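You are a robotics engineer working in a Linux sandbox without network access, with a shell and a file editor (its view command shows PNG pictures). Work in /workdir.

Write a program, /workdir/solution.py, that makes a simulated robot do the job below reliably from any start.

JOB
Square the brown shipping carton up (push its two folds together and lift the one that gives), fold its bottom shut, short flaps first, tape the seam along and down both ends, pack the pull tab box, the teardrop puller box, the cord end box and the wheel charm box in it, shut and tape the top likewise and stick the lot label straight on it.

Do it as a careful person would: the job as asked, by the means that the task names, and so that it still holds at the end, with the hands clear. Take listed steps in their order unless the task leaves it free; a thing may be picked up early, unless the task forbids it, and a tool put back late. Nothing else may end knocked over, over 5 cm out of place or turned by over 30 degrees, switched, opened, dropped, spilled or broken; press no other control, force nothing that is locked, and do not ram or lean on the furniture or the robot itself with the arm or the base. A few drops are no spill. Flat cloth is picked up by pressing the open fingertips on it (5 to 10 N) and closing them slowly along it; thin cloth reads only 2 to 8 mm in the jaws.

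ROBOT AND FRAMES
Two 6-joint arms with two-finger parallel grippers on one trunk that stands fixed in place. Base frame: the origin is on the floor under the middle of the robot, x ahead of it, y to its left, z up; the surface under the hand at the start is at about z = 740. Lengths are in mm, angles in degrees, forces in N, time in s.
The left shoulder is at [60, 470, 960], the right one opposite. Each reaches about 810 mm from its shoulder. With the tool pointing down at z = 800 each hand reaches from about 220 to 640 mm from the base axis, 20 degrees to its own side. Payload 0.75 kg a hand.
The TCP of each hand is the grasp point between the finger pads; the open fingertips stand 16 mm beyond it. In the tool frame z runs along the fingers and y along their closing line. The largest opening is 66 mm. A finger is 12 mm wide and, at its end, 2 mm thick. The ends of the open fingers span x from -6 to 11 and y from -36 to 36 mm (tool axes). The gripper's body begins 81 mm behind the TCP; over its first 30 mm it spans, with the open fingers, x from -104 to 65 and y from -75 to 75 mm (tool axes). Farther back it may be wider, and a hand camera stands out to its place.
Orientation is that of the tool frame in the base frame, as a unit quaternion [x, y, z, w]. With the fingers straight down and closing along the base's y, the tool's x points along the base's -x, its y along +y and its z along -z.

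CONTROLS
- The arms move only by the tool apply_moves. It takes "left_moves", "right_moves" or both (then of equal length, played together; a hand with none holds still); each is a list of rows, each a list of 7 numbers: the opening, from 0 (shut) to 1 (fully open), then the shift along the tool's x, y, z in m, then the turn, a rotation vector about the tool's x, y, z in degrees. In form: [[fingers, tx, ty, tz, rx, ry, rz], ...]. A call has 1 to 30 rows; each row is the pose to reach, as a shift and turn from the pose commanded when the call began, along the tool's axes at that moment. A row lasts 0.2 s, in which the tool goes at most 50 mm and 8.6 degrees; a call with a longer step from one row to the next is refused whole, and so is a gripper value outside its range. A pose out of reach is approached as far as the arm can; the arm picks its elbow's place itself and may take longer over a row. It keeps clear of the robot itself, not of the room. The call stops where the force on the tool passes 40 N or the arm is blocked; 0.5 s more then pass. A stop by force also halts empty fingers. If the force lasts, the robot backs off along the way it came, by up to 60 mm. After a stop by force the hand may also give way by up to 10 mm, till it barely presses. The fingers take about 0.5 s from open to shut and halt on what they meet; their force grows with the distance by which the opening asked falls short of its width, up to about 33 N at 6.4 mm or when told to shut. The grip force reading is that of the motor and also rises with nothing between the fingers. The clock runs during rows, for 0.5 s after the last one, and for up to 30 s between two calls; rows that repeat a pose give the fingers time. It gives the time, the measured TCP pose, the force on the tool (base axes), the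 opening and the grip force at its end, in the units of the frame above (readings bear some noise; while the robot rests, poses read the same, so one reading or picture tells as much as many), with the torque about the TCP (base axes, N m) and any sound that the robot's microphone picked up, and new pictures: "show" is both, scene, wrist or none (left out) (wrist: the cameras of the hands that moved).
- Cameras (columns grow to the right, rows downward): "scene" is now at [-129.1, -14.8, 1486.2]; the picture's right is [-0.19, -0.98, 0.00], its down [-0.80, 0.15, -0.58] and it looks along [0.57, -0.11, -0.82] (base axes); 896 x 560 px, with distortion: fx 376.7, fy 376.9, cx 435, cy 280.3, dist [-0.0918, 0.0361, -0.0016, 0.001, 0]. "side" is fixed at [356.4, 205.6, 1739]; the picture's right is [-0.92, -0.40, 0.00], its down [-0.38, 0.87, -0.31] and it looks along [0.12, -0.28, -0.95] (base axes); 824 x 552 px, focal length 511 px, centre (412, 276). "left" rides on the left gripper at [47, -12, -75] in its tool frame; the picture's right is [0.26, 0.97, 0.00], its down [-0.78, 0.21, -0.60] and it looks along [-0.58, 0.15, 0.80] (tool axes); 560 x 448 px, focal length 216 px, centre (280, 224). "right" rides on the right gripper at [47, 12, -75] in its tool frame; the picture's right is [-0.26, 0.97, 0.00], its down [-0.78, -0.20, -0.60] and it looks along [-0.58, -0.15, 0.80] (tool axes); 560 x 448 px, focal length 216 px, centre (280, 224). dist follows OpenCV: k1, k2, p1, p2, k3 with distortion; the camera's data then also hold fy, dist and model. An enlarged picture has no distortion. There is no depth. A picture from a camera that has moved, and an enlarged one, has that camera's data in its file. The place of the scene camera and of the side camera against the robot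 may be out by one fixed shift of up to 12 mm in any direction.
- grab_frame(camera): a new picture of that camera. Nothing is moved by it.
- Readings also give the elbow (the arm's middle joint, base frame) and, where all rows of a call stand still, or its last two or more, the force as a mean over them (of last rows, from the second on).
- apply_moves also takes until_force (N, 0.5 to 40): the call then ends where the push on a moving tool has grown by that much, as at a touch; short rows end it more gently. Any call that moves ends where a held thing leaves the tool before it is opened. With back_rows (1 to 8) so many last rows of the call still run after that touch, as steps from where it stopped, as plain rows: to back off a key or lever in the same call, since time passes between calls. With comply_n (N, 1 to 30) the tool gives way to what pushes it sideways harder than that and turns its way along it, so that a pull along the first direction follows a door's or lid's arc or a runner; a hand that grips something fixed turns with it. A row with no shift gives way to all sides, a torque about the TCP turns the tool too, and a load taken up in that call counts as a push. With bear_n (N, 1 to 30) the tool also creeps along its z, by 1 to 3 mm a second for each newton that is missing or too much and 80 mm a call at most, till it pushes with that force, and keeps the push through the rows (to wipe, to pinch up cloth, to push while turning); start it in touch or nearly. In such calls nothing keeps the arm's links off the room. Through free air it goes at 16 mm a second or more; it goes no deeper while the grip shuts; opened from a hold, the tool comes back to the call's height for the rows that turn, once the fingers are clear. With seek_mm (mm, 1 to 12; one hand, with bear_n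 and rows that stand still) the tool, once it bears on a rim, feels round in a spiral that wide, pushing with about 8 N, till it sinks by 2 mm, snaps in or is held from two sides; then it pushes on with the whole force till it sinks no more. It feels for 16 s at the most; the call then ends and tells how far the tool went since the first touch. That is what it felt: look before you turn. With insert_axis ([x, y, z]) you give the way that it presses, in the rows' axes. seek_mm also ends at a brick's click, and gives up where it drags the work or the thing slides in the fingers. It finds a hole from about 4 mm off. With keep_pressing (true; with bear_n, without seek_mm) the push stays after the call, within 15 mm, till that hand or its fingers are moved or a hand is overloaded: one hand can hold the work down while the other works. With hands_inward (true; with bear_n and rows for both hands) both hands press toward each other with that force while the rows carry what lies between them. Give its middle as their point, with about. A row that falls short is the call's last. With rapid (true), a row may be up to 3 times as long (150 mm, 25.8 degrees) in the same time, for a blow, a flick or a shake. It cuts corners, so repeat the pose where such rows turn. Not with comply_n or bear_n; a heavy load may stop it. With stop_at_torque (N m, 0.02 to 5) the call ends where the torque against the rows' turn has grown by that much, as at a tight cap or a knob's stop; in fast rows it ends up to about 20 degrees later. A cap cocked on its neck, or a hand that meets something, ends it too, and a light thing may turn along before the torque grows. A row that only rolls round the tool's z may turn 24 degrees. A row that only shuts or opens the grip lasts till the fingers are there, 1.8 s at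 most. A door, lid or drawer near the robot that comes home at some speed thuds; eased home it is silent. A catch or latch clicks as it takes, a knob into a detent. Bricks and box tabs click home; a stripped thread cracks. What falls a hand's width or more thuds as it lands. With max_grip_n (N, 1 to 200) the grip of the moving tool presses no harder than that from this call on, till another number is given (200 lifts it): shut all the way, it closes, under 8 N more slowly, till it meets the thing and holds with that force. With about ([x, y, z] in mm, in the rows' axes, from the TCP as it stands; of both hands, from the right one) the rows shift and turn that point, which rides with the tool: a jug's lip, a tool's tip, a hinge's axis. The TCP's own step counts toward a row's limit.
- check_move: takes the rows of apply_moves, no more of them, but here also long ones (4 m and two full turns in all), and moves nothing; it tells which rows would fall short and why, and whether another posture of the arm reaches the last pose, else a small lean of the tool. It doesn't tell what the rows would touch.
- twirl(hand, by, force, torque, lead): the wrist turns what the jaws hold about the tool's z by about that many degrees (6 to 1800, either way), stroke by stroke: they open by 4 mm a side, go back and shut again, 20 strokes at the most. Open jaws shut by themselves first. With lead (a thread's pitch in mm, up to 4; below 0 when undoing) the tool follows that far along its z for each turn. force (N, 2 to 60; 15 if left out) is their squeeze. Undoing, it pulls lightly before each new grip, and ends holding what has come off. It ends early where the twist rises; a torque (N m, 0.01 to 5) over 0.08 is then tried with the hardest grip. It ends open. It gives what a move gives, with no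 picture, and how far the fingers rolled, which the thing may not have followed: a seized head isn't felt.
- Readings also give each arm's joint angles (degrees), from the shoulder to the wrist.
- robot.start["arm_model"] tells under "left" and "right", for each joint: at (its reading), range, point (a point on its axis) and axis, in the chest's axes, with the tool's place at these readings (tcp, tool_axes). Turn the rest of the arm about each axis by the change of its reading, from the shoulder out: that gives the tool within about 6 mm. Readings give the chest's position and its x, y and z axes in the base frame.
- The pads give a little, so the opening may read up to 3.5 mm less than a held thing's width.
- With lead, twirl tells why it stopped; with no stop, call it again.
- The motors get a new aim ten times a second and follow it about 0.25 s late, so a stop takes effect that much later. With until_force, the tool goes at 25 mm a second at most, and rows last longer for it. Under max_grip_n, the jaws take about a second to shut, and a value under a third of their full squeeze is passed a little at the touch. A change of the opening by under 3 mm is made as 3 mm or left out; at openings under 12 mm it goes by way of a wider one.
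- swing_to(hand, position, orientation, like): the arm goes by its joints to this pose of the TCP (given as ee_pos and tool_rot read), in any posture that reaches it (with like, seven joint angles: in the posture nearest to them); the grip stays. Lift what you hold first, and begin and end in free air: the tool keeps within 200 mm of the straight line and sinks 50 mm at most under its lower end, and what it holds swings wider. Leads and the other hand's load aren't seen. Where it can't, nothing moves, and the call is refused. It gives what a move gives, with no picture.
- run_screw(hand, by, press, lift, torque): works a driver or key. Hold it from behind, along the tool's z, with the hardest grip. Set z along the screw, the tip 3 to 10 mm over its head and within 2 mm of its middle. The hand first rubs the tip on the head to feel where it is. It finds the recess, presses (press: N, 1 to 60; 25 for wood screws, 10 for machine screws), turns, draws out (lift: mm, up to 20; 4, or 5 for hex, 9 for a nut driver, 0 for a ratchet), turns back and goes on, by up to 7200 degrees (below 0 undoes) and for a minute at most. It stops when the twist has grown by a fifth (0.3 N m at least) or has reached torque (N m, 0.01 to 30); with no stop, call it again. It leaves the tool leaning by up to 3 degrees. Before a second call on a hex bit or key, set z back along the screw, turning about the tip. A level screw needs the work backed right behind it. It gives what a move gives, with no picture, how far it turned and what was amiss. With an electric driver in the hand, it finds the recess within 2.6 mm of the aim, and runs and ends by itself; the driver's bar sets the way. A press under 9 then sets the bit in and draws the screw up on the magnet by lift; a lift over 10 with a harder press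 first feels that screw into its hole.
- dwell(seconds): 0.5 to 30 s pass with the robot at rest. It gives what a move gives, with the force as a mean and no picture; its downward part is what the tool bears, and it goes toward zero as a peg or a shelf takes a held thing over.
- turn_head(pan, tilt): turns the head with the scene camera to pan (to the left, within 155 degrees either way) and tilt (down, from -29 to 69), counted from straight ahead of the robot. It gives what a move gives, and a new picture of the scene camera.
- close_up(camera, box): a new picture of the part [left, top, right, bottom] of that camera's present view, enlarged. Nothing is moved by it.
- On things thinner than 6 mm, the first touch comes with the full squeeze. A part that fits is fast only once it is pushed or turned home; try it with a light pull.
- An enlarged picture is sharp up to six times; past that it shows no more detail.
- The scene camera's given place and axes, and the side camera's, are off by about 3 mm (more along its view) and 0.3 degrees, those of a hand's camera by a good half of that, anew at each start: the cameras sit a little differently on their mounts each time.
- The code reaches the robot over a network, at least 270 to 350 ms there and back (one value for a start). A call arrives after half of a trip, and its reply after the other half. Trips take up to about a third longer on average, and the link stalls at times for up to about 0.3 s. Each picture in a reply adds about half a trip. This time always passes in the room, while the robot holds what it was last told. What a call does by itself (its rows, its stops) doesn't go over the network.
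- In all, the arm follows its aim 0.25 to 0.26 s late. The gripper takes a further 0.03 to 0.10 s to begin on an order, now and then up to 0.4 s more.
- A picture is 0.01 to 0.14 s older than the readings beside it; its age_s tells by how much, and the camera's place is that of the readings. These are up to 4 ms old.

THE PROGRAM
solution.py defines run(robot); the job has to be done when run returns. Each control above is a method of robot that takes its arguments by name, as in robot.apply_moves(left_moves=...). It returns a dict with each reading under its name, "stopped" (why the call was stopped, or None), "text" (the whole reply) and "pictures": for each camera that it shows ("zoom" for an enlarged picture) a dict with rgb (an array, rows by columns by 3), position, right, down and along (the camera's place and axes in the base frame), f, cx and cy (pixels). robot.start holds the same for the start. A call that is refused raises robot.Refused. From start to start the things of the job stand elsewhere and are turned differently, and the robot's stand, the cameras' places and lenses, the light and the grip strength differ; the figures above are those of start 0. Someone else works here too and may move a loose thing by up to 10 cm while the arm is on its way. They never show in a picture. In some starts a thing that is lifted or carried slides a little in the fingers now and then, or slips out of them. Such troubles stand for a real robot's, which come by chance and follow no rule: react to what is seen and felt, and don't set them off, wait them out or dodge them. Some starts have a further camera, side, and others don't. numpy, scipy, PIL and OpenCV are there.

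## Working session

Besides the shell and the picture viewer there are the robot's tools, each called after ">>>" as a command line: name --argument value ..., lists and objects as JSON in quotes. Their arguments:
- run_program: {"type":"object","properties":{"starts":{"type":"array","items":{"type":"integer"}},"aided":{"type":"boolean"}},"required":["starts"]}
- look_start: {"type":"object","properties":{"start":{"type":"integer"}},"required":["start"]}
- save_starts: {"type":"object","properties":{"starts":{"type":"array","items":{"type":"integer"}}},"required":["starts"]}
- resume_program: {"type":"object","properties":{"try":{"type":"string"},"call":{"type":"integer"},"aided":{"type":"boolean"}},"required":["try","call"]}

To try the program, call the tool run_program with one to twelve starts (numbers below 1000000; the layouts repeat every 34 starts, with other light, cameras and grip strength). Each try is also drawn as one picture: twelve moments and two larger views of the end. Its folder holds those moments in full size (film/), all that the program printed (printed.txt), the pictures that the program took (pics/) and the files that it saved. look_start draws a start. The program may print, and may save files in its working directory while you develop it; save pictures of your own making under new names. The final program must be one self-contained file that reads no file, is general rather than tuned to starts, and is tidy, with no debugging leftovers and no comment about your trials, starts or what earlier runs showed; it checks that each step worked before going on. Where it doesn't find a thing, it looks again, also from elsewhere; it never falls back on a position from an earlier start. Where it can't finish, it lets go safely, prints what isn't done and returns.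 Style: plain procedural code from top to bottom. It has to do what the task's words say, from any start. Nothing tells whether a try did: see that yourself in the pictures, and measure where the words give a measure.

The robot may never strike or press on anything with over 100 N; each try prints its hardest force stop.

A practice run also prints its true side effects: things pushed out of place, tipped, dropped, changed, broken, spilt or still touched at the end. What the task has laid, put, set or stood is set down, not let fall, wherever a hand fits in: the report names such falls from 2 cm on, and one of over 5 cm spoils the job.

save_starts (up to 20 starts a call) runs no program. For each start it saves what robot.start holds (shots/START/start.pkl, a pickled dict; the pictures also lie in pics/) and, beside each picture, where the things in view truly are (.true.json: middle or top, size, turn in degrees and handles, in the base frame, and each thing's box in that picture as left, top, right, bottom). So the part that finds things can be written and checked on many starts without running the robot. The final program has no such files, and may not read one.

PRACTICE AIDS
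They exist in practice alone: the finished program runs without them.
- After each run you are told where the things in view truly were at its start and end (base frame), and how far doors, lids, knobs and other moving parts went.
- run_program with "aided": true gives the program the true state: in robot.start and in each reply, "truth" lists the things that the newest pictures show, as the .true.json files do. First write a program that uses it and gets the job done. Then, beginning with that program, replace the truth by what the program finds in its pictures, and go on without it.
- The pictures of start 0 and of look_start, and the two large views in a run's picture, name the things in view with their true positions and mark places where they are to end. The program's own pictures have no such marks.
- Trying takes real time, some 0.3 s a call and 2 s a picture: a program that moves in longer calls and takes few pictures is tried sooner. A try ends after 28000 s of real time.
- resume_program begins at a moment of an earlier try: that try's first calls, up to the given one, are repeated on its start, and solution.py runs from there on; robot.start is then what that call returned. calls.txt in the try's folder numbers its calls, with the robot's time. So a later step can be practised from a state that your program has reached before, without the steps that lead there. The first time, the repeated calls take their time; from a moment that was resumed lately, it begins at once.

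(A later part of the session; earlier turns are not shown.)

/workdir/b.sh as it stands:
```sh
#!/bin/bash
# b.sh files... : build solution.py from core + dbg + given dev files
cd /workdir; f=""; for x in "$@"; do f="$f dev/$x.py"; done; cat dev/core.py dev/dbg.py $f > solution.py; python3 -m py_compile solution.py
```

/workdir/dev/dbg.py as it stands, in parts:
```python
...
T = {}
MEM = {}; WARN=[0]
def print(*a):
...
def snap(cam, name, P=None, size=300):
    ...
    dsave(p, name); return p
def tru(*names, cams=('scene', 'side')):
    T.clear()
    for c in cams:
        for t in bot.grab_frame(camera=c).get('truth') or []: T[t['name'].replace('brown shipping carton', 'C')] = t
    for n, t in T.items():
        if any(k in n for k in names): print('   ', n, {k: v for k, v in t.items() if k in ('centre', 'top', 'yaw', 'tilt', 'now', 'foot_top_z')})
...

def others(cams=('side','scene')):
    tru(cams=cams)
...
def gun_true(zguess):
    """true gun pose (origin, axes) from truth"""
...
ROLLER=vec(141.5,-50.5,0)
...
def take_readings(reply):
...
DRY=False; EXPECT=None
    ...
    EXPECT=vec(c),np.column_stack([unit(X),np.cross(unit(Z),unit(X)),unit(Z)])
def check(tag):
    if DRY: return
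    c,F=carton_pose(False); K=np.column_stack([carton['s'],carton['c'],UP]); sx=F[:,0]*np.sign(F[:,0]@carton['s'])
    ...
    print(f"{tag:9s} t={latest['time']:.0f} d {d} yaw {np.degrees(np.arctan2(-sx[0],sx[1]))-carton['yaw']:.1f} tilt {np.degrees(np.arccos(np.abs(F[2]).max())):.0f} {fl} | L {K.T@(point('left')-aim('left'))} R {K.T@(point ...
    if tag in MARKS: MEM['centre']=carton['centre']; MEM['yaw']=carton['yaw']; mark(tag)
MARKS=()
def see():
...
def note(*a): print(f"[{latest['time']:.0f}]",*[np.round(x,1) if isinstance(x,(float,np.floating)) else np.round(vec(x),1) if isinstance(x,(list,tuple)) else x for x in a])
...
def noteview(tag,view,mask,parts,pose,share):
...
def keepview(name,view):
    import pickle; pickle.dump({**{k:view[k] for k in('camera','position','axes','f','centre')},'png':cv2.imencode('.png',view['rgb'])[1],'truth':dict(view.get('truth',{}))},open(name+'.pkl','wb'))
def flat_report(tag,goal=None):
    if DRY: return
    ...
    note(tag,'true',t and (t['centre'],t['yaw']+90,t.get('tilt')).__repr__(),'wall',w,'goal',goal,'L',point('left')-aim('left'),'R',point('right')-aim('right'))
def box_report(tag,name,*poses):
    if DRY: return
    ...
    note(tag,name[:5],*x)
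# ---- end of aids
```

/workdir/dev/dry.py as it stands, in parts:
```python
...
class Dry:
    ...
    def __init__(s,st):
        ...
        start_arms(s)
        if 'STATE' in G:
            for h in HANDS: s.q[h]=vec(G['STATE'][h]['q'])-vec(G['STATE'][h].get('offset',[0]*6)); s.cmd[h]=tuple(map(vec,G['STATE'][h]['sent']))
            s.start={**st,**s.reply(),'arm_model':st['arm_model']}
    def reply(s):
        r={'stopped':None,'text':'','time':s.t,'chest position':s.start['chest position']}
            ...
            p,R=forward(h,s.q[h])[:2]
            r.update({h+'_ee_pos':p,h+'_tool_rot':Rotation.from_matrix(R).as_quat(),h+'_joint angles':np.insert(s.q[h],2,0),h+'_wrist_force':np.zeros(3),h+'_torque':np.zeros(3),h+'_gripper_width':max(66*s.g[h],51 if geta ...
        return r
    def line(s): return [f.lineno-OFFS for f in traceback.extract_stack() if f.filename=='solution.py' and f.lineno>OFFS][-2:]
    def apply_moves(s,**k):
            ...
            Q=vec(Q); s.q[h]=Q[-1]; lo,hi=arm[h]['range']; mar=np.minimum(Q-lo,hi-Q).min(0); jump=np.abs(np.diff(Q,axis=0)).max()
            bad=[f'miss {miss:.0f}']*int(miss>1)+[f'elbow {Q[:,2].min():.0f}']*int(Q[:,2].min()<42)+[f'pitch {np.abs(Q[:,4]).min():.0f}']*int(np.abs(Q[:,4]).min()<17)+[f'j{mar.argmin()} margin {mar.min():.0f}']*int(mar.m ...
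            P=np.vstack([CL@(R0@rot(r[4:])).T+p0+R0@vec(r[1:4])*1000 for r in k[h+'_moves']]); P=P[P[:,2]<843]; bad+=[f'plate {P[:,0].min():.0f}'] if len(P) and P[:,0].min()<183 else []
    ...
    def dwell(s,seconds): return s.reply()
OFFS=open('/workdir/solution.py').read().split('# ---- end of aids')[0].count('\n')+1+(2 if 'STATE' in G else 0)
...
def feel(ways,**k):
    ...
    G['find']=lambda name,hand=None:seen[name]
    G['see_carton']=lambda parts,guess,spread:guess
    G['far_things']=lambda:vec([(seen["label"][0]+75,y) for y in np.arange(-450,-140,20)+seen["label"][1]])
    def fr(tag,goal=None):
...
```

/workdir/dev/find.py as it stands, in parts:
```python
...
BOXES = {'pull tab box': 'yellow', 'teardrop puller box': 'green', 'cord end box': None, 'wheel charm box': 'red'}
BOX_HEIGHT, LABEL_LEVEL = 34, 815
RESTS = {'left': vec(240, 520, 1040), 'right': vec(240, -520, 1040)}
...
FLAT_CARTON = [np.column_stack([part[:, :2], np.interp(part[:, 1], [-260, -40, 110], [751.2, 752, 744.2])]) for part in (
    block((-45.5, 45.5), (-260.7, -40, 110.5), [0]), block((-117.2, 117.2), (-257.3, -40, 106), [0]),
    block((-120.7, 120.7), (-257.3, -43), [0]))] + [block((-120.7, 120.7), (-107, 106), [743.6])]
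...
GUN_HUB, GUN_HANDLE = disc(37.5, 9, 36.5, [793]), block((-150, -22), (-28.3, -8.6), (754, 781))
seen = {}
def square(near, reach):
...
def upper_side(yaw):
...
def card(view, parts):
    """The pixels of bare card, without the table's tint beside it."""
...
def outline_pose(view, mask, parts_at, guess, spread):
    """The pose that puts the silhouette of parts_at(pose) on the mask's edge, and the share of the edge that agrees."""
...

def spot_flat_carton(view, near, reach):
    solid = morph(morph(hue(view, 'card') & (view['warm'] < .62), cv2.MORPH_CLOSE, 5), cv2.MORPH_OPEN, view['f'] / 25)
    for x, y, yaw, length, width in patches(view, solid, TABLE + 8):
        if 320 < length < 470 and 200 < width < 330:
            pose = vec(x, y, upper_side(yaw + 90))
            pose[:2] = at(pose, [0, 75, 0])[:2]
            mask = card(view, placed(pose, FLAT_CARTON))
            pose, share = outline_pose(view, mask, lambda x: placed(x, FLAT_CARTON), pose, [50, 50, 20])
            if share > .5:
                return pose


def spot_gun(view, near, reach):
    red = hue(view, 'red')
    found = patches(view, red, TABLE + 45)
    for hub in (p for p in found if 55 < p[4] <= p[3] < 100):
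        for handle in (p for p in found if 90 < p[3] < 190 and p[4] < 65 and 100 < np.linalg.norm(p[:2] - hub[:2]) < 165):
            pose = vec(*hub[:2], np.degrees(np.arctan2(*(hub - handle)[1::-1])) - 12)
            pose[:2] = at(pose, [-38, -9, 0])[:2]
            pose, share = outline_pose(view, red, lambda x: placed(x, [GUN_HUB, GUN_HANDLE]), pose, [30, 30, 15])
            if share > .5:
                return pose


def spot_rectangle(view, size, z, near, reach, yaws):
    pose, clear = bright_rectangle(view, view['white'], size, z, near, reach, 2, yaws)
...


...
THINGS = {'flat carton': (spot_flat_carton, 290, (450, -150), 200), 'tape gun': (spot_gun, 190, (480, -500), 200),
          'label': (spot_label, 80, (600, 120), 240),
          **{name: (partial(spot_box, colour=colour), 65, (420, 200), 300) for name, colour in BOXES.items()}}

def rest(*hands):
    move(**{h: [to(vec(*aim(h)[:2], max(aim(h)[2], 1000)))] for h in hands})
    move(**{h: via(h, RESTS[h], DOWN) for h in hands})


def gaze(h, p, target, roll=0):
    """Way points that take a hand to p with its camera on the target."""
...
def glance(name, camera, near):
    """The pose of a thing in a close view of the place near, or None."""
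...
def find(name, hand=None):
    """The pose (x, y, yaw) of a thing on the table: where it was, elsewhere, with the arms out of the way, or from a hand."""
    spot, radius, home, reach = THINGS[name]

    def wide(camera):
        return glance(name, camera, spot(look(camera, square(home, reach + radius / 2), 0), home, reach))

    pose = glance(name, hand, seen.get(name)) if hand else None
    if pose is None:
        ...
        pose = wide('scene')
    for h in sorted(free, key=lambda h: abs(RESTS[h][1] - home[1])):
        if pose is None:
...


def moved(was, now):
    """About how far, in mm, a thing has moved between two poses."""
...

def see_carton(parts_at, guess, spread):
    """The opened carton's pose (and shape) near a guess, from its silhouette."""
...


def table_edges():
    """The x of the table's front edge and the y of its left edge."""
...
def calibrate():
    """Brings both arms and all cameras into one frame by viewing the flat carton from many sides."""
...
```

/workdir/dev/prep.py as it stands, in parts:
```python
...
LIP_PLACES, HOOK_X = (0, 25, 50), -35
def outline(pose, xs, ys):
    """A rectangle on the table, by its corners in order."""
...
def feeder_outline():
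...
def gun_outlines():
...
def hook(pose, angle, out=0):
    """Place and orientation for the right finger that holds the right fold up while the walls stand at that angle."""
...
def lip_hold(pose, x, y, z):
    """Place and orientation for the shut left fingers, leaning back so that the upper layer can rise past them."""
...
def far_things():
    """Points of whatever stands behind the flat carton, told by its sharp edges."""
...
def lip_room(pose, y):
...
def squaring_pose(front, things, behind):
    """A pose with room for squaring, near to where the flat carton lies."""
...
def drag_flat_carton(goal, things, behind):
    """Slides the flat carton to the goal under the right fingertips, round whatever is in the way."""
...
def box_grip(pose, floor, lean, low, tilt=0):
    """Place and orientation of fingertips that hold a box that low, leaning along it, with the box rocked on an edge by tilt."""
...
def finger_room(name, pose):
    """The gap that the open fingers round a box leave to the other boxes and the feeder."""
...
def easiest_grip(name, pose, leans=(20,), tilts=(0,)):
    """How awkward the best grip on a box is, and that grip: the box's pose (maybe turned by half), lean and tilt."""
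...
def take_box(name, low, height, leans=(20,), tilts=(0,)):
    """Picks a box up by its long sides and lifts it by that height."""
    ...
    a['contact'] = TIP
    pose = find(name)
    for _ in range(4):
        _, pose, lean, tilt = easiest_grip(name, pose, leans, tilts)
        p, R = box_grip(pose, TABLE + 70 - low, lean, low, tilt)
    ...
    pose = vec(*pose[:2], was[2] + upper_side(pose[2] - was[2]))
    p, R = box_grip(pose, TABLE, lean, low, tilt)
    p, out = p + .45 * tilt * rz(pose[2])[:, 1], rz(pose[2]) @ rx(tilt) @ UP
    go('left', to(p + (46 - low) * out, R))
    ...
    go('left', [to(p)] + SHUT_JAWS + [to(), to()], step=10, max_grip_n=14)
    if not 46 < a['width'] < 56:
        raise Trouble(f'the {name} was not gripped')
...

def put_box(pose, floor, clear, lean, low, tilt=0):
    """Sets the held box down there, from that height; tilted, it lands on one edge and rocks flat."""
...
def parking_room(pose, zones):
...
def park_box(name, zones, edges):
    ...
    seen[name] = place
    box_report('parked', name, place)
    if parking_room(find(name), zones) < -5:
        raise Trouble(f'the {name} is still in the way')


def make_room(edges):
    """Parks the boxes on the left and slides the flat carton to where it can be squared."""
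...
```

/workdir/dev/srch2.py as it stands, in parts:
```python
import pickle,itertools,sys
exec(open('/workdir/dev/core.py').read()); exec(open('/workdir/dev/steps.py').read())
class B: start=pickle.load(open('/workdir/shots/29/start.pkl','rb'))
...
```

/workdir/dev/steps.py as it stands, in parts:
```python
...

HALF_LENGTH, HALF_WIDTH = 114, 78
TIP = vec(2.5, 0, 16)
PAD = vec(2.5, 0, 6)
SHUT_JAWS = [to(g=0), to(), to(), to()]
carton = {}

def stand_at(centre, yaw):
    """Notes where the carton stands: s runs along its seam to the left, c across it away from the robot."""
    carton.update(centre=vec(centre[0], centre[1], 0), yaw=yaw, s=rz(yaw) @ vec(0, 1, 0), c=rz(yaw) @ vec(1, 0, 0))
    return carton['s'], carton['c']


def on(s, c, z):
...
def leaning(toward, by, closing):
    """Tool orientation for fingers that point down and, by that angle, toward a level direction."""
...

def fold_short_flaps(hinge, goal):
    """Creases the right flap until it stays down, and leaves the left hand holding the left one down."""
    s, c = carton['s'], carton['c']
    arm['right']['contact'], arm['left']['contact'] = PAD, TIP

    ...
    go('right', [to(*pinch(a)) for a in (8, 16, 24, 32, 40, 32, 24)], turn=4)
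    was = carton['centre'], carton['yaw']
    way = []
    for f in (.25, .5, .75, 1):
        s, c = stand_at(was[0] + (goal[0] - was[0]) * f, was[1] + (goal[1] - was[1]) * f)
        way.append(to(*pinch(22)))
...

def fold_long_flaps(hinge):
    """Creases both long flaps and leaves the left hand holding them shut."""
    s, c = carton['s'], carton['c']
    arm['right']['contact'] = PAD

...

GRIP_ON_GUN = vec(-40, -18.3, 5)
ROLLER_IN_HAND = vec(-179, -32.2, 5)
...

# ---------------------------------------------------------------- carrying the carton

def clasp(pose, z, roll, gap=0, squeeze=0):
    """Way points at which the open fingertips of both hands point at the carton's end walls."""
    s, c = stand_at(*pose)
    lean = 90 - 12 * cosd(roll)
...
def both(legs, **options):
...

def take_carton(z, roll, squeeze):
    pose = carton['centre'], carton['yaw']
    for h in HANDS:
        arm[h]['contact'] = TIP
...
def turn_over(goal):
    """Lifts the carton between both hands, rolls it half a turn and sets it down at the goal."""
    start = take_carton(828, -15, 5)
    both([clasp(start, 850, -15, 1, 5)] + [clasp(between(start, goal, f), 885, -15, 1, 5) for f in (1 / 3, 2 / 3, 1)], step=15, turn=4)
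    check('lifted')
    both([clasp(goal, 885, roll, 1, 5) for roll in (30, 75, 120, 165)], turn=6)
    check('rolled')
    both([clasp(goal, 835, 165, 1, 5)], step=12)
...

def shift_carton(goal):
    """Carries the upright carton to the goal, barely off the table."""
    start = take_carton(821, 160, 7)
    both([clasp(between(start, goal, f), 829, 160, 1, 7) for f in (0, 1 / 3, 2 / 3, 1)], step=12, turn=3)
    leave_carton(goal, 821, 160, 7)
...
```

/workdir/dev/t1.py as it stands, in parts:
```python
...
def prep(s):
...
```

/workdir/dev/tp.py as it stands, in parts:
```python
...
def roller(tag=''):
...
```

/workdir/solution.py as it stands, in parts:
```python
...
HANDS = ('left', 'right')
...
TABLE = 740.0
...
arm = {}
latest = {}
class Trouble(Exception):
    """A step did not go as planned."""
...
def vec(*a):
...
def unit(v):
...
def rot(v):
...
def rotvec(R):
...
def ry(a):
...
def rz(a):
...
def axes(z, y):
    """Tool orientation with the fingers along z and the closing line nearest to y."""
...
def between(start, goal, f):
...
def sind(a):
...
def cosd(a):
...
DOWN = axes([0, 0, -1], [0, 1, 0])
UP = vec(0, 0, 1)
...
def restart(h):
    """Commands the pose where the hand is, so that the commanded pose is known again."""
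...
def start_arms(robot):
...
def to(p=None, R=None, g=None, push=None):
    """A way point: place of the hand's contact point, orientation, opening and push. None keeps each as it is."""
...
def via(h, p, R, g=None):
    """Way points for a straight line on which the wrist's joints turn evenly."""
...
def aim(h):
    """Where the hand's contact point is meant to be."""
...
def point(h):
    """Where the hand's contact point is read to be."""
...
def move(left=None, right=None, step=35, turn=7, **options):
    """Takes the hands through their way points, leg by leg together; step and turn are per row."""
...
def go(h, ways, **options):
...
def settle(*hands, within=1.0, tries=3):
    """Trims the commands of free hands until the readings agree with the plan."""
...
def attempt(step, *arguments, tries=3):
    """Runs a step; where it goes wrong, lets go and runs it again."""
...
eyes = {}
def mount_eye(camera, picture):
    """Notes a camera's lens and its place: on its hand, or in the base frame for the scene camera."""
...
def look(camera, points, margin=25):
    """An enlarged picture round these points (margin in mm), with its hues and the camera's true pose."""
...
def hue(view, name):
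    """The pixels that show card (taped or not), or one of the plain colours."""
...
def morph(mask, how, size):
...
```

```bash
cd /workdir && python3 - <<'P'
s=open('dev/prep.py').read()
a=s.index('def make_room'); 
s=s[:a]+'''def park_boxes(goal, edges):
    """Parks the boxes on the left, clear of the work and of the carton as it is squared at the goal."""
    zones = [outline((0, 0, 0), (0, x), (-400, y)) for x, y in ((900, 150), (470, 228))] + [outline(goal, (-130, 130), (0, 200))]
    waiting = list(BOXES)
    while waiting:
        name = max(waiting, key=lambda name: min(finger_room(name, seen[name]), 8) + seen[name][1] / 100)
        attempt(park_box, name, zones, edges)
        waiting.remove(name)
    rest('left')


# ---------------------------------------------------------------- squaring

def tube(shape):
    """The opened carton on its side: shape is its pose and the angle of its end walls."""
    base = block((-120, 120), np.array([-1, 1]) * (111 + 3 * sind(shape[3])), [741])
    return [at(shape, np.vstack([base, base + [0, -150 * cosd(shape[3]), 4 + 152 * sind(shape[3])]]))]


def follow_flat_carton(pose):
    pose = glance('flat carton', 'scene', pose)
    if pose is None:
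        raise Trouble('the flat carton is not where it was')
    seen['flat carton'] = pose
    return pose


def hold_lip(pose, y):
    """Presses the left fingers on the narrow lip by which the carton's lower layer stands out."""
    go('left', to(*lip_hold(pose, -129, y + 15, 762)), step=20)
    go('left', to(*lip_hold(pose, -129, y + 15, 750)), step=5)
    if not feel({'left': -UP}, hold=2):
        raise Trouble('the table was not felt')
    table, lift, ahead = point('left')[2], 6.5, rz(pose[2])[:, 0]
    for _ in range(3):
        go('left', [to(*lip_hold(pose, -129, y + 15, table + lift + 7), push=[0, 0, 0]), to(), to(*lip_hold(pose, -128, y, table + lift)), to()], step=5)
        settle('left')
        go('left', [to(*lip_hold(pose, -116, y, table + lift)), to(*lip_hold(pose, -113, y, table + lift - 3))], step=3)
        note('lip in', y, point('left')[2] - table)
        feel({'left': unit(.35 * ahead - UP)}, hold=5)
        height = point('left')[2] - table
        note('lip', table, lift, height)
        if 1.5 < height < 6:
            return go('left', to(push=2 * ahead - 10 * UP))
        lift += -2 if height > 6 else 1
        go('left', to(aim('left') + 12 * UP - 8 * ahead, push=[0, 0, 0]))
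        pose = follow_flat_carton(pose)
    raise Trouble('the lip of the carton was not felt')


def square_carton(goal, things, behind):
    """Holds the left fold's side down, pushes the right fold toward it and lifts that until the carton stays square."""
    drag_flat_carton(goal, things, behind)
    arm['left']['contact'], arm['right']['contact'] = vec(6, 2, 16), vec(2.5, -33, 16)
    pose = seen['flat carton']
    y = max(LIP_PLACES, key=lambda y: min(lip_room(pose, y), 3) - y / 100)
    move(via('left', *lip_hold(pose, -125, y + 40, 850), 0), via('right', at(pose, [HOOK_X, -275, 850]), hook(pose, 2)[1], 1))
    if moved(pose, follow_flat_carton(pose)) > 6:
        raise Trouble('the flat carton was moved')
    hold_lip(pose, y)
    pose = follow_flat_carton(pose)
    go('right', [to(at(pose, [HOOK_X, -272, 765]))], step=20)
    go('right', [to(at(pose, [HOOK_X, -272, 750]))], step=5)
    feel({'right': -UP}, hold=2)
    low, (ahead, across, _) = (point('right')[2] - TABLE) * UP, rz(pose[2]).T

    def sweep(angles, push):
        go('right', [to(hook(pose, angle)[0] + low, hook(pose, angle)[1], push=push * across) for angle in angles], step=10)

    go('right', to(hook(pose, 2, -1)[0] + low, push=1.5 * across), step=3)
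    sweep(range(5, 41, 5), 1)
    flat_report('40')
    shape, angle = see_carton(tube, np.r_[pose, 40], [10, 10, 5, 15]), 40
    if abs(shape[3] - 40) > 10:
        sweep(range(35, 4, -5), 0)
        raise Trouble('the carton did not open')
    for time in range(5):
        pose = shape[:3]
        sweep(np.linspace(angle, 139, 16), 1)
        flat_report('top')
        sweep(np.linspace(139, 72, 12), 0)
        flat_report('rest')
        shape, angle = see_carton(tube, np.r_[pose, 86], [10, 10, 5, 15]), 72
        if time and shape[3] > 84:
            break
    else:
        raise Trouble('the carton does not stay square')
    move([to(push=[0, 0, 0]), to(aim('left') - 10 * ahead + 12 * UP), to(lip_hold(pose, -150, y + 60, 900)[0])],
         [to(), to(aim('right') - 25 * across + 25 * UP), to(aim('right') - 60 * across + 100 * UP)])
    rest('left')
    seen['tube'] = shape


def stand_carton_up(goal):
    """Pinches the upper flap of the carton's bottom and stands the carton on its head at the goal."""
    def pinch(Q, middle, bend=0, back=0):
        R = ry(bend) @ axes([cosd(30), sind(30), 0], -UP)
        return middle + Q @ ([-46, 0, 76.5] + ry(bend) @ [-62, 0, 0] - back * R[:, 2]), Q @ R

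    a = arm['right']
    a['contact'] = PAD
    shape = seen['tube'] = see_carton(tube, seen['tube'], [40, 40, 20, 5])
    lying, middle = rz(shape[2]), at(shape, [0, -75 * cosd(shape[3]), 818])
    p, R = pinch(lying, middle, 15, 45)
    go('right', via('right', p + 60 * UP, R, .8) + [to(p - 4 * UP)])
    if moved(shape, see_carton(tube, shape, [30, 30, 15, 5])) > 8:
        raise Trouble('the carton was moved')
    go('right', [to(pinch(lying, middle, 15)[0] - 8 * UP), to(g=.4), to(*pinch(lying, middle, 15), 0), to(), to(), to()], step=15)
    if a['width'] < .8:
        raise Trouble("the carton's flap was not gripped")
    a['holds'] = 'carton'
    go('right', to(*pinch(lying, middle + 25 * UP, 5)), step=10)
    upright, halfway = rz(goal[2]) @ ry(90), vec(goal[0], middle[1], 862)
    turn = rotvec(upright @ lying.T)
    go('right', [to(*pinch(rot(turn * f) @ lying, between(middle, halfway, f) + (10 + 40 * sind(162 * f)) * UP)) for f in (.25, .5, .75, 1)]
       + [to(*pinch(upright, vec(*goal[:2], 880)))], step=25, turn=5)
    go('right', [to(*pinch(upright, vec(*goal[:2], 859))), to()], step=6)
    a['holds'] = None
    go('right', [to(g=.6), to(), to(), to(aim('right') - 55 * a['R'][:, 2])], step=15)
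    stand_at(goal)
    rest('right')
    locate(BOTTOM + FLAP)
'''
s=s.replace('''    box_report('parked', name, place)
    if parking_room''','''    box_report('parked', name, place)
    go('left', to(vec(*aim('left')[:2], 860)))
    if parking_room''').replace("if parking_room(find(name), zones) < -5:","if parking_room(find(name, 'left'), zones) < -5:")
s=s.replace("if not 46 < a['width'] < 56:","if not 46 < a['width'] < 56 + abs(tilt) / 4:")
open('dev/prep.py','w').write(s)

s=open('dev/find.py').read()
s=s.replace('''def spot_flat_carton(view, near, reach):
    solid = morph(morph(hue(view, 'card') & (view['warm'] < .62), cv2.MORPH_CLOSE, 5), cv2.MORPH_OPEN, view['f'] / 25)
    for x, y, yaw, length, width in patches(view, solid, TABLE + 8):
        if 320 < length < 470 and 200 < width < 330:
            pose = vec(x, y, upper_side(yaw + 90))
            pose[:2] = at(pose, [0, 75, 0])[:2]
            mask = card(view, placed(pose, FLAT_CARTON))
            pose, share = outline_pose(view, mask, lambda x: placed(x, FLAT_CARTON), pose, [50, 50, 20])
            if share > .5:
                return pose
''','''def shifted(pose, x, y):
    return vec(*at(pose, [x, y, 0])[:2], pose[2])


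def spot_flat_carton(view, near, reach):
    solid = morph(morph(hue(view, 'card') & (view['warm'] < .62), cv2.MORPH_CLOSE, 5), cv2.MORPH_OPEN, view['f'] / 25)
    guesses = [shifted((x, y, upper_side(yaw + 90)), 0, 75) for x, y, yaw, length, width in patches(view, solid, TABLE + 8)
               if 320 < length < 470 and 200 < width < 330]
    for guess in guesses + [near] * (len(near) == 3):
        mask = card(view, placed(guess, FLAT_CARTON))
        pose, share = outline_pose(view, mask, lambda x: placed(x, FLAT_CARTON), guess, [50, 50, 20])
        if share > .5:
            return pose
''')
a=s.index('def spot_gun'); b=s.index('def spot_rectangle')
s=s[:a]+'''def spot_gun(view, near, reach):
    red = hue(view, 'red')
    found = patches(view, red, TABLE + 45)
    guesses = [shifted((*hub[:2], np.degrees(np.arctan2(*(hub - handle)[1::-1])) - 12), -38, -9)
               for hub in found if 55 < hub[4] <= hub[3] < 100
               for handle in found if 90 < handle[3] < 190 and handle[4] < 65 and 100 < np.linalg.norm(handle[:2] - hub[:2]) < 165]
    for guess in guesses + [near] * (len(near) == 3):
        pose, share = outline_pose(view, red, lambda x: placed(x, [GUN_HUB, GUN_HANDLE]), guess, [30, 30, 15])
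        if share > .5:
            return pose


'''+s[b:]
s=s.replace('''def rest(*hands):
    move(**{h: [to(vec(*aim(h)[:2], max(aim(h)[2], 1000)))] for h in hands})
    move(**{h: via(h, RESTS[h], DOWN) for h in hands})
''','''def rest(*hands):
    hands = [h for h in hands if np.linalg.norm(aim(h) - RESTS[h]) > 30]
    if hands:
        move(**{h: [to(vec(*aim(h)[:2], max(aim(h)[2], 1000)))] for h in hands})
        move(**{h: via(h, RESTS[h], DOWN) for h in hands})
''')
a=s.index('    pose = glance(name, hand, seen.get(name)) if hand else None'); b=s.index("    for h in sorted(free, key=lambda h: abs(RESTS")
s=s[:a]+'''    for camera in ([hand] if hand else []) + ['scene']:
        pose = glance(name, camera, seen.get(name))
        if pose is not None and moved(seen[name], pose) < 15:
            break
    else:
        note('search', name, pose)
        rest(*free)
        pose = wide('scene')
'''+s[b:]
s=s.replace('''    spot, radius, home, reach = THINGS[name]

    def wide''','''    spot, radius, home, reach = THINGS[name]
    free = [h for h in HANDS if not arm[h]['holds'] and not arm[h]['push'].any()]

    def wide''')
open('dev/find.py','w').write(s)

s=open('dev/dbg.py').read()
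a=s.index("OFF29="); b=s.index('def others')
s=s[:a]+'''import pickle, zlib, base64
SKIP=[None]
def resume(robot):
    global bot
    st=pickle.loads(zlib.decompress(base64.b64decode(STATE['blob'])))
    bot=robot; arm.update(st['arm']); eyes.update(st['eyes']); seen.update(st['seen']); carton.update(st['carton']); MEM.update(st['mem']); SKIP[0]=STATE['name']
    take_readings(robot.start)
def mark(name):
    take_readings(bot.dwell(seconds=.5))
    blob=base64.b64encode(zlib.compress(pickle.dumps(dict(arm=arm,eyes=eyes,seen=seen,carton=carton,mem=MEM)))).decode()
    open('marks.txt', 'a').write(name+' '+json.dumps(dict(time=latest['time'],name=name,blob=blob))+'\\n')
class Done(Exception): pass
def stage(name):
    if SKIP[0] is not None:
        if SKIP[0]!=name: return False
        SKIP[0]=None
    elif name==globals().get('UNTIL'): raise Done
    else: mark(name)
    note('--',name); return True


'''+s[b:]
s=s.replace("    if tag in MARKS: MEM['centre']=carton['centre']; MEM['yaw']=carton['yaw']; mark(tag)\n","")
open('dev/dbg.py','w').write(s)

s=open('dev/steps.py').read()
s=s.replace('''HALF_LENGTH, HALF_WIDTH = 114, 78
''','''HALF_LENGTH, HALF_WIDTH, FLAP = 114, 78.5, 73
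BOTTOM, TOP = 909, 836
''')
s=s.replace('''def stand_at(centre, yaw):
    """Notes where the carton stands: s runs along its seam to the left, c across it away from the robot."""
    carton.update(centre=vec(centre[0], centre[1], 0), yaw=yaw, s=rz(yaw) @ vec(0, 1, 0), c=rz(yaw) @ vec(1, 0, 0))
    return carton['s'], carton['c']
''','''def stand_at(pose):
    """Notes where the carton stands: s runs along its seam to the left, c across it away from the robot."""
    c, s, _ = rz(pose[2]).T
    carton.update(pose=vec(pose), centre=vec(pose[0], pose[1], 0), yaw=pose[2], s=s, c=c)
    return s, c


def locate(height):
    """Looks where the standing carton, which reaches up to that height, is now."""
    body = block((-HALF_WIDTH, HALF_WIDTH), (-HALF_LENGTH, HALF_LENGTH), (741, height))
    directions = stand_at(see_carton(lambda pose: [at(pose, body)], carton['pose'], [40, 40, 15]))
    check('located')
    return directions
''')
s=s.replace('''def fold_short_flaps(hinge, goal):
    """Creases the right flap until it stays down, and leaves the left hand holding the left one down."""
    s, c = carton['s'], carton['c']
''','''def fold_short_flaps(top, goal):
    """Creases the right flap until it stays down, and leaves the left hand holding the left one down."""
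    hinge = top - 6
''').replace('''    was = carton['centre'], carton['yaw']
    way = []
''','''    was, way = carton['pose'], []
''').replace("stand_at(was[0] + (goal[0] - was[0]) * f, was[1] + (goal[1] - was[1]) * f)","stand_at(between(was, goal, f))")
s=s.replace('''def fold_long_flaps(hinge):
    """Creases both long flaps and leaves the left hand holding them shut."""
    s, c = carton['s'], carton['c']
''','''def fold_long_flaps(top):
    """Creases both long flaps and leaves the left hand holding them shut."""
    s, c, hinge = carton['s'], carton['c'], top - 2
''')
a=s.index('GRIP_ON_GUN = '); b=s.index('# ---------------------------------------------------------------- carrying the carton')
s=s[:a]+'''GRIP_ON_GUN, ROLLER_ON_GUN = vec(-40, -18.3, 774), vec(141.5, -50.5, 769)
MIDDLE = vec(2.5, 0, 0)
gun = {}


def in_hand(points, slip):
    """Points of the gun in the right tool's frame, when the gun has slipped by this shift and turn in the jaws."""
    return (points - GRIP_ON_GUN) @ DOWN @ rot(slip[3:]).T + MIDDLE + slip[:3]


def see_gun_in_hand():
    """Looks how the gun has slipped in the right hand, and gives the distance by which that moves its roller."""
    a = arm['right']

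    def parts_at(slip):
        return [in_hand(part, slip) @ a['facing'].T + a['at'] for part in (GUN_HUB, GUN_HANDLE)]

    view = look('right', parts_at(np.zeros(6))[0], 90)
    found = [outline_pose(view, hue(view, 'red'), parts_at, vec(0, 0, 0, 0, pivot, 0), [5, 1.5, 5, 2, 20, 2]) for pivot in (0, 25)]
    gun['slip'], share = max(found, key=lambda f: f[1])
    noteview('gun', view, hue(view, 'red'), parts_at(gun['slip']), gun['slip'], share)
    gun_report()
    if share < .3:
        raise Trouble('the tape gun is not in the hand as it should be')
    return np.linalg.norm(in_hand(ROLLER_ON_GUN, gun['slip']) - in_hand(ROLLER_ON_GUN, np.zeros(6)))


def gun_leaning(by):
    """Tool orientation in which the gun's handle leads along the seam, raised by that angle."""
    return axes(carton['c'], UP * cosd(by) - carton['s'] * sind(by)) @ rot(gun['slip'][3:]).T


def take_gun():
    a = arm['right']
    a['contact'] = MIDDLE
    pose = hover('tape gun', 'right', lambda pose: (at(pose, GRIP_ON_GUN) + 70 * UP, rz(pose[2]) @ DOWN))
    grip = at(pose, GRIP_ON_GUN)
    go('right', to(grip + 28 * UP, rz(pose[2]) @ DOWN))
    settle('right')
    go('right', [to(grip)] + SHUT_JAWS, step=10)
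    if not 18 < a['width'] < 26:
        raise Trouble('the tape gun was not gripped')
    a.update(holds='tape gun', load=2.6, load_at=vec(-70, 25, 0))
    go('right', [to(grip + 40 * UP), to()], step=12)
    if see_gun_in_hand() > 25:
        put_gun_down(pose)
        raise Trouble('the tape gun slipped in the hand')
    go('right', [to(grip + 100 * UP), to([420, -470, 1000])], step=25)


def put_gun_down(pose):
    a = arm['right']
    a['contact'] = in_hand(GRIP_ON_GUN, gun['slip'])
    grip, R = at(pose, GRIP_ON_GUN), rz(pose[2]) @ DOWN @ rot(gun['slip'][3:]).T
    if aim('right')[2] > 870:
        go('right', via('right', vec(420, -470, 1020), R) + [to(grip + 110 * UP), to(grip + 40 * UP)])
    go('right', [to(grip, R), to()], step=8)
    a.update(holds=None, load=0.0)
    go('right', [to(), to(g=.8), to(), to(), to(grip + 60 * UP), to(grip + 180 * UP)])
    seen['tape gun'] = pose


def tape_seam(top):
    """Rolls one strip up the right end, along the seam and down the left end, and cuts it."""
    s, c = locate(top)
    a = arm['right']
    go('right', via('right', on(-172, 0, top + 190), gun_leaning(68)))
    see_gun_in_hand()
    a['contact'] = in_hand(ROLLER_ON_GUN, gun['slip'])
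    go('right', [to(on(-152, 0, top - 25), gun_leaning(90)), to(on(-140, 0, top - 56))], step=20)
    settle('right')
    check('gun')
    go('right', [to(on(-126, 0, top - 50)), to(on(-126, 0, top - 40), push=5 * s)], step=5)
    check('touch')
    go('right', [to(on(-126, 0, top - 6))], step=5)
    check('wall')
    go('right', [to(on(-126, 0, top + 16)), to(on(-108, 0, top + 20), push=[0, 0, 0]), to(on(-90, 0, top + 18))], step=5)
    check('over')
    go('right', [to(on(-88, 0, top + 12)), to(on(-84, 0, top + 12), push=-6 * UP), to()], step=5)
    check('edge')
    if (aim('right') - point('right')) @ s > 20:
        raise Trouble('edge')
    go('right', to(on(0, 0, top + 12), gun_leaning(90)), step=10)
    away = unit(.62 * s + .78 * c)
    go('left', [to(push=[0, 0, 0]), to(on(85, 15, top + 30)), to(on(66, 58, top + 30), leaning(-away, 50, np.cross(away, UP)), .45),
                to(on(62, 55, top + 4)), to(push=-14 * UP)], step=15)
    check('half')
    for x, lean in ((60, 60), (90, 46), (105, 42), (114, 41)):
        go('right', to(on(x, 0, top + 12), gun_leaning(lean), push=-6 * UP), step=8, turn=4)
        check(f's{x}')
    for angle in (20, 40, 60, 80, 90):
        out = s * sind(angle) + UP * cosd(angle)
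        go('right', to(on(116 - angle // 90 * 2, 0, top) + 12 * out, gun_leaning(40), push=-4 * out), step=4)
        check(f't{angle}')
    go('right', [to(on(126, 0, top - 48)), to()], step=5)
    check('wall2')
    for lean in (45, 50, 55, 60, 70):
        go('right', [to(R=gun_leaning(lean)), to()], turn=3)
        check('cut')
        if 'snap' in latest['text']:
            break
    go('right', [to(push=[0, 0, 0]), to(on(150, 0, top - 35), gun_leaning(65)), to(on(150, -10, top + 50), gun_leaning(75))], step=15)
    go('left', [to(push=[0, 0, 0]), to(aim('left') + 40 * UP + 30 * away), to(on(200, 150, top + 100))])
    check('taped')
    go('right', [to(on(0, -20, top + 60), gun_leaning(90)), to(on(-130, -20, top + 60))])
    see_gun_in_hand()


'''+s[b:]
s=s.replace("s, c = stand_at(*pose)","s, c = stand_at(pose)").replace("pose = carton['centre'], carton['yaw']","pose = carton['pose']")
s=s.replace('''    start = take_carton(828, -15, 5)
    both([clasp(start, 850, -15, 1, 5)] + [clasp(between(start, goal, f), 885, -15, 1, 5) for f in (1 / 3, 2 / 3, 1)], step=15, turn=4)
    check('lifted')
    both([clasp(goal, 885, roll, 1, 5) for roll in (30, 75, 120, 165)], turn=6)
''','''    start = take_carton(BOTTOM, 828, -15, 5)
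    both([clasp(start, 880, -15, 1, 5)] + [clasp(between(start, goal, f), 900, -15, 1, 5) for f in (1 / 3, 2 / 3, 1)], step=15, turn=4)
    check('lifted')
    both([clasp(goal, 900, roll, 1, 5) for roll in (30, 75, 120, 165)], turn=6)
''').replace('''def take_carton(z, roll, squeeze):
    pose = carton['pose']
''','''def take_carton(height, z, roll, squeeze):
    locate(height)
    pose = carton['pose']
''').replace('''def shift_carton(goal):
    """Carries the upright carton to the goal, barely off the table."""
    start = take_carton(821, 160, 7)
''','''def shift_carton(height, goal):
    """Carries the upright carton to the goal, barely off the table."""
    start = take_carton(height, 821, 160, 7)
''')
s+='''

# ---------------------------------------------------------------- packing and labelling

# For each box in turn: its place along the seam, the level that it stands on, and the tilt that keeps the hand off the flaps.
PACKING = (70, 748, 22), (0, 744, 0), (70, 782, 22), (0, 778, 0)


def pack_box(name, s, floor, tilt):
    take_box(name, 20, 195)
    locate(TOP + FLAP)
    place = shifted(carton['pose'], 0, s)
    put_box(place, floor, 955, 20, 20, tilt)
    del seen[name]
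    view = look('left', at(place, block((-45, 45), (-26, 26), [floor + BOX_HEIGHT])), 40)
    found = spot_rectangle(view, (77, 39) if BOXES[name] else (90, 52), floor + BOX_HEIGHT, place, 20, place[2] + np.arange(-16, 17, 4))
    keepview('packed' + name[0], view); note('packed', place, found); box_report('packed', name, place)


def label_grip(ahead):
    return axes(ahead * cosd(24) - UP * sind(24), UP)


def take_label():
    """Pinches the label's free end and peels it off the feeder."""
    def grip(pose, back, up):
        return at(pose, [-51 - back, 0, LABEL_LEVEL + up]), label_grip(rz(pose[2])[:, 0])

    arm['left']['contact'] = PAD
    pose = hover('label', 'left', lambda pose: grip(pose, 76, 70), .6)
    go('left', to(*grip(pose, 41, 10)))
    settle('left')
    go('left', to(*grip(pose, 0, 0)), step=8)
    settle('left')
    go('left', SHUT_JAWS)
    arm['left']['holds'] = 'label'
    go('left', [to(*grip(pose, back, up)) for back, up in ((0, 10), (15, 25), (30, 50), (50, 90), (50, 120))], step=6)
    label_report('peeled')


def stick_label():
    """Lays the label along the far flap, free end first, and dabs it down."""
    s, c = locate(TOP)
    arm['right']['contact'] = TIP
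    move(via('left', on(40, 32, TOP + 95), label_grip(-s)), via('right', on(-130, 10, TOP + 110), leaning(s, 35, -c), .7))
    settle('left')
    label_report('above')
    go('left', [to(on(x, 32, TOP + z)) for x, z in ((31, 72), (33, 60), (37, 45), (41, 30), (44, 18), (46, 12), (46, 12))], step=5)
    label_report('laid')

    def dab(x):
        go('right', [to(on(x, 32, TOP + 14), push=[0, 0, 0]), to(on(x, 32, TOP + 1)), to(push=-5 * UP), to(), to(push=[0, 0, 0]), to(on(x, 32, TOP + 14))], step=7)

    go('right', to(on(-48, 32, TOP + 40)))
    dab(-46)
    go('right', [to(on(-20, 32, TOP + 14)), to(on(-20, 32, TOP + 1)), to(push=-5 * UP), to()], step=7)
    arm['left']['holds'] = None
    go('left', [to(aim('left') + 4 * UP, g=.2), to(), to(), to(aim('left') + 40 * s + 8 * UP)], step=5)
    go('left', to(on(200, 80, TOP + 100)))
    go('right', [to(push=[0, 0, 0]), to(aim('right') + 14 * UP)], step=7)
    for x in (3, 26, 48):
        dab(x)
    label_report('stuck')
    rest(*HANDS)
'''
open('dev/steps.py','w').write(s)

s=open('dev/find.py').read()
s=s.replace('''def see_carton(''','''def hover(name, h, place_over, g=1):
    """Takes a hand to place_over(pose of a thing), until the thing is seen to stay there. Gives its pose."""
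    pose = find(name)
    for _ in range(4):
        p, R = place_over(pose)
        go(h, to(vec(*aim(h)[:2], max(aim(h)[2], p[2] + 40))))
        go(h, via(h, p + 40 * UP, R, g) + [to(p), to()])
        was, pose = pose, find(name, h)
        if moved(was, pose) < 12 and np.linalg.norm(aim(h) - p) < 1:
            return pose
    raise Trouble(f'the {name} does not stay in its place')


def see_carton(''')
open('dev/find.py','w').write(s)

s=open('dev/prep.py').read()
a=s.index("    pose = find(name)\n    for _ in range(4):\n        _, pose, lean, tilt"); b=s.index("    p, R = box_grip(pose, TABLE, lean, low, tilt)\n    p, out")
s=s[:a]+'''    grip = []

    def place_over(pose):
        grip[:] = easiest_grip(name, pose, leans, tilts)[1:]
        p, R = box_grip(grip[0], TABLE + 70 - low, grip[1], low, grip[2])
        return p - 15 * R[:, 2], R

    pose = hover(name, 'left', place_over)
    was, lean, tilt = grip
    box_report('hover', name, was, pose)
    pose = vec(*pose[:2], was[2] + upper_side(pose[2] - was[2]))
'''+s[b:]
open('dev/prep.py','w').write(s)

s=open('dev/dbg.py').read()
s=s.replace("# ---- end of aids",'''def gun_report():
    if DRY: return
    a=arm['right']; tru(cams=('scene','right'))
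    if 'red tape gun' not in T: return
    c,G=gun_true(-a['facing'][:,2]); note('  gun true roller',a['facing'].T@(c+G@ROLLER-a['at']),'rot',rotvec(a['facing'].T@G@DOWN),'seen',in_hand(ROLLER_ON_GUN,gun['slip']))
def label_report(tag):
    if DRY: return
    tru(cams=('scene','left')); K=np.column_stack([carton['s'],carton['c'],UP]); t=T.get('lot label')
    if t: note(tag,K.T@(vec(t['centre'])-carton['centre']),'yaw',upper_side(t['yaw']-carton['yaw']),t['tilt'],t['foot_top_z'],'w',arm['left']['width'])
# ---- end of aids''').replace("def tru(*names, cams=('scene', 'side')):\n    T.clear()\n    for c in cams:\n","def tru(*names, cams=('scene', 'side')):\n    T.clear()\n    for c in cams:\n        if c=='side' and not MEM.get('side'): continue\n")
s=s.replace("carton=carton,mem=MEM","carton=carton,gun=gun,mem=MEM").replace("carton.update(st['carton']);","carton.update(st['carton']); gun.update(st['gun']);")
s=s.replace("def check(tag):\n    if DRY: return","AIDED=[True]\ndef check(tag):\n    if DRY or not MEM['aided']: return")
for f in ('flat_report(tag,goal=None)','box_report(tag,name,*poses)','gun_report()','label_report(tag)'): s=s.replace(f"def {f}:\n    if DRY: return",f"def {f}:\n    if DRY or not MEM['aided']: return")
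open('dev/dbg.py','w').write(s)
open('dev/m2.py','w').write('''

def job(robot):
    if 'STATE' in globals():
        resume(robot)
    else:
        MEM.update(side='side' in robot.start['pictures'], aided='truth' in robot.start)
        start_arms(robot)
        for h in HANDS:
            mount_eye(h, robot.start['pictures'][h])
            restart(h)
        rest(*HANDS)
        if not DRY:
            mount_eye('scene', bot.turn_head(pan=-7, tilt=52)['pictures']['scene'])
            calibrate()
        edges = table_edges()
        for name in ('tape gun', 'label', *BOXES):
            find(name)
        things, behind = gun_outlines() + [feeder_outline()], far_things()
        MEM.update(edges=edges, things=things, behind=behind, goal=squaring_pose(edges[0], things, behind), home=seen['tape gun'])
        note('goal', MEM['goal'], seen['flat carton'], edges)
    edges, things, behind, goal, home = (MEM[k] for k in ('edges', 'things', 'behind', 'goal', 'home'))
    ahead = np.clip(edges[0] - 305, 0, 20)
    work = vec(378 + ahead, -88, 21)
    if stage('park'):
        park_boxes(goal, edges)
    if stage('square'):
        attempt(square_carton, goal, things, behind)
    if stage('stand'):
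        attempt(stand_carton_up, vec(385 + ahead, -45, 0))
    for end, top in (('b', BOTTOM), ('t', TOP)):
        if top == TOP:
            if stage('flip'):
                turn_over(vec(min(375 + ahead, seen['label'][0] - 192), 50, -2))
                rest('right')
            for name, place in zip(BOXES, PACKING):
                if stage('pack' + name[0]):
                    attempt(pack_box, name, *place)
            if stage('shift'):
                shift_carton(TOP + FLAP, work)
                locate(TOP + FLAP)
        if stage('short' + end):
            fold_short_flaps(top, work)
        if stage('long' + end):
            fold_long_flaps(top)
        if stage('gun' + end):
            attempt(take_gun)
        if stage('tape' + end):
            tape_seam(top)
        if stage('back' + end):
            put_gun_down(home if top == TOP else vec(home[0], min(home[1], -505), home[2]))
            rest(*HANDS)
            if not DRY: snap('scene', 'taped' + end, on(0, 0, top), 400); MEM['side'] and snap('side', 'tapeds' + end, on(0, 0, top), 400)
    if stage('label'):
        if seen['label'][1] < 105:
            shift_carton(TOP, vec(work[0], seen['label'][1] - 200, 21))
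            rest('right')
        take_label()
    if stage('stick'):
        stick_label()
    if not DRY: snap('scene', 'end', on(0, 0, TOP), 400)


def run(robot):
    try:
        job(robot)
    except Done:
        pass
    except Trouble as trouble:
        import traceback
        print('TROUBLE', trouble, [f'{f.name}:{f.lineno}' for f in traceback.extract_tb(trouble.__traceback__)])
        if DRY: raise
''')
s=open('dev/dry.py').read()
s=s.replace("""        if 'STATE' in G:
            for h in HANDS: s.q[h]=vec(G['STATE'][h]['q'])-vec(G['STATE'][h].get('offset',[0]*6)); s.cmd[h]=tuple(map(vec,G['STATE'][h]['sent']))
            s.start={**st,**s.reply(),'arm_model':st['arm_model']}
""","").replace("51 if getattr(s,'grip',0)==14 and h=='left' else 3","51 if getattr(s,'grip',0)==14 and h=='left' else 21 if arm[h]['contact'] is G['MIDDLE'] else 3")
s=s.replace("""    G['see_carton']=""","""    G['glance']=lambda name,cam,near:near
    def sg(): gun['slip']=np.zeros(6); return 0
    G['see_gun_in_hand']=sg; G['look']=G['spot_rectangle']=G['keepview']=lambda *a:None
    G['see_carton']=""").replace('seen["label"][0]+75','seen["label"][0]+45')
s=s.replace("def line(s): return [f.lineno-OFFS for f in traceback.extract_stack() if f.filename=='solution.py' and f.lineno>OFFS][-2:]","def line(s): return ' '.join([f'{f.name}:{f.lineno}' for f in traceback.extract_stack() if f.filename=='solution.py' and f.lineno>OFFS and f.name not in('run','job','both')][-2:])")
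s=s.replace("np.abs(Q[:,4]).min()<17","np.abs(Q[:,4]).min()<13").replace("Q[:,2].min()<42","Q[:,2].min()<38").replace("mar.min()<8","mar.min()<5")
open('dev/dry.py','w').write(s)
P
./b.sh vision find steps prep m2 && (python3 dev/dry.py 0 6 9 29 > /tmp/d1.txt 2>&1 & python3 dev/dry.py 15 5 18 1 > /tmp/d2.txt 2>&1; wait; cat /tmp/d1.txt /tmp/d2.txt)
```

```text
== layout 0
== layout 6
L square_carton:1552 hold_lip:1529 l [ 331. -135.  746.] [ 74.  59.  65. -60.  31.   4.] plate 180
L square_carton:1552 hold_lip:1529 l [ 331. -135.  746.] [ 74.  59.  65. -60.  31.   4.] plate 180
L stick_label:1242 l [ 394. -136.  931.] [ 59.  40.  76. 106.  10. 160.] pitch 10
L stick_label:1243 l [ 394. -136.  931.] [ 58.  40.  77. 105.  10. 159.] pitch 10
L stick_label:1243 l [ 394. -136.  931.] [ 59.  40.  76. 106.  10. 160.] pitch 10
L stick_label:1243 l [ 394. -136.  931.] [ 58.  40.  77. 105.  10. 160.] pitch 10
L stick_label:1245 l [ 391. -131.  848.] [ 58.  48.  80. 144.  17. 120.] pitch 10
== layout 9
== layout 29
L stand_carton_up:1607 r [462. -45. 988.] [ 39.  33.  57.  24.  70. -56.] jump 23
== layout 15
L stand_carton_up:1607 r [478. -45. 988.] [ 38.  37.  51.  24.  73. -55.] pitch 10 jump 44
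== layout 5
L stand_carton_up:1607 r [462. -45. 988.] [ 39.  33.  57.  24.  70. -56.] jump 29
== layout 18
L square_carton:1552 hold_lip:1529 l [ 326. -162.  746.] [ 75.  63.  58. -53.  30.  -6.] plate 174
L square_carton:1552 hold_lip:1529 l [ 326. -162.  746.] [ 75.  63.  57. -52.  31.  -7.] plate 182
L square_carton:1552 hold_lip:1529 l [ 326. -162.  746.] [ 75.  63.  58. -53.  30.  -7.] plate 173
L square_carton:1552 hold_lip:1530 l [ 339. -169.  744.] [ 74.  65.  51. -49.  31. -12.] j1 margin 5
L square_carton:1552 hold_lip:1532 l [ 339. -169.  744.] [ 74.  64.  52. -49.  31. -12.] j1 margin 5
L square_carton:1552 hold_lip:1536 l [ 339. -169.  744.] [ 73.  66.  52. -45.  32. -12.] j1 margin 4
L square_carton:1580 l [334. -98. 900.] [ 72.  33.  79. -44.  33. -19.] j1 margin 4
L take_label:1230 l [545.  14. 815.] [ 58.  66.  48. -76.  59.  16.] j1 margin 4
L take_label:1231 l [545.  14. 815.] [ 58.  66.  50. -76.  60.  16.] j1 margin 4
L take_label:1231 l [545.  14. 815.] [ 58.  66.  48. -75.  59.  16.] j1 margin 4
L take_label:1231 l [545.  14. 815.] [ 58.  66.  50. -76.  60.  16.] j1 margin 4
L take_label:1232 l [545.  14. 815.] [ 58.  66.  50. -76.  60.  16.] j1 margin 4
L take_label:1234 l [496.   7. 935.] [ 63.  47.  58. -71.  66.   9.] j1 margin 4
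L stick_label:1242 l [ 394. -130.  931.] [ 58.  39.  78. 110.  10. 156.] pitch 10
L stick_label:1243 l [ 394. -130.  931.] [ 58.  39.  79. 109.  11. 155.] pitch 10
L stick_label:1243 l [ 394. -130.  931.] [ 58.  39.  78. 110.  10. 156.] pitch 10
L stick_label:1243 l [ 394. -130.  931.] [ 58.  39.  79. 109.  11. 156.] pitch 10
L stick_label:1245 l [ 391. -125.  848.] [ 58.  47.  82. 145.  18. 119.] pitch 11
== layout 1
L stand_carton_up:1607 r [462. -45. 988.] [ 39.  33.  57.  24.  70. -56.] pitch 7 jump 58
```

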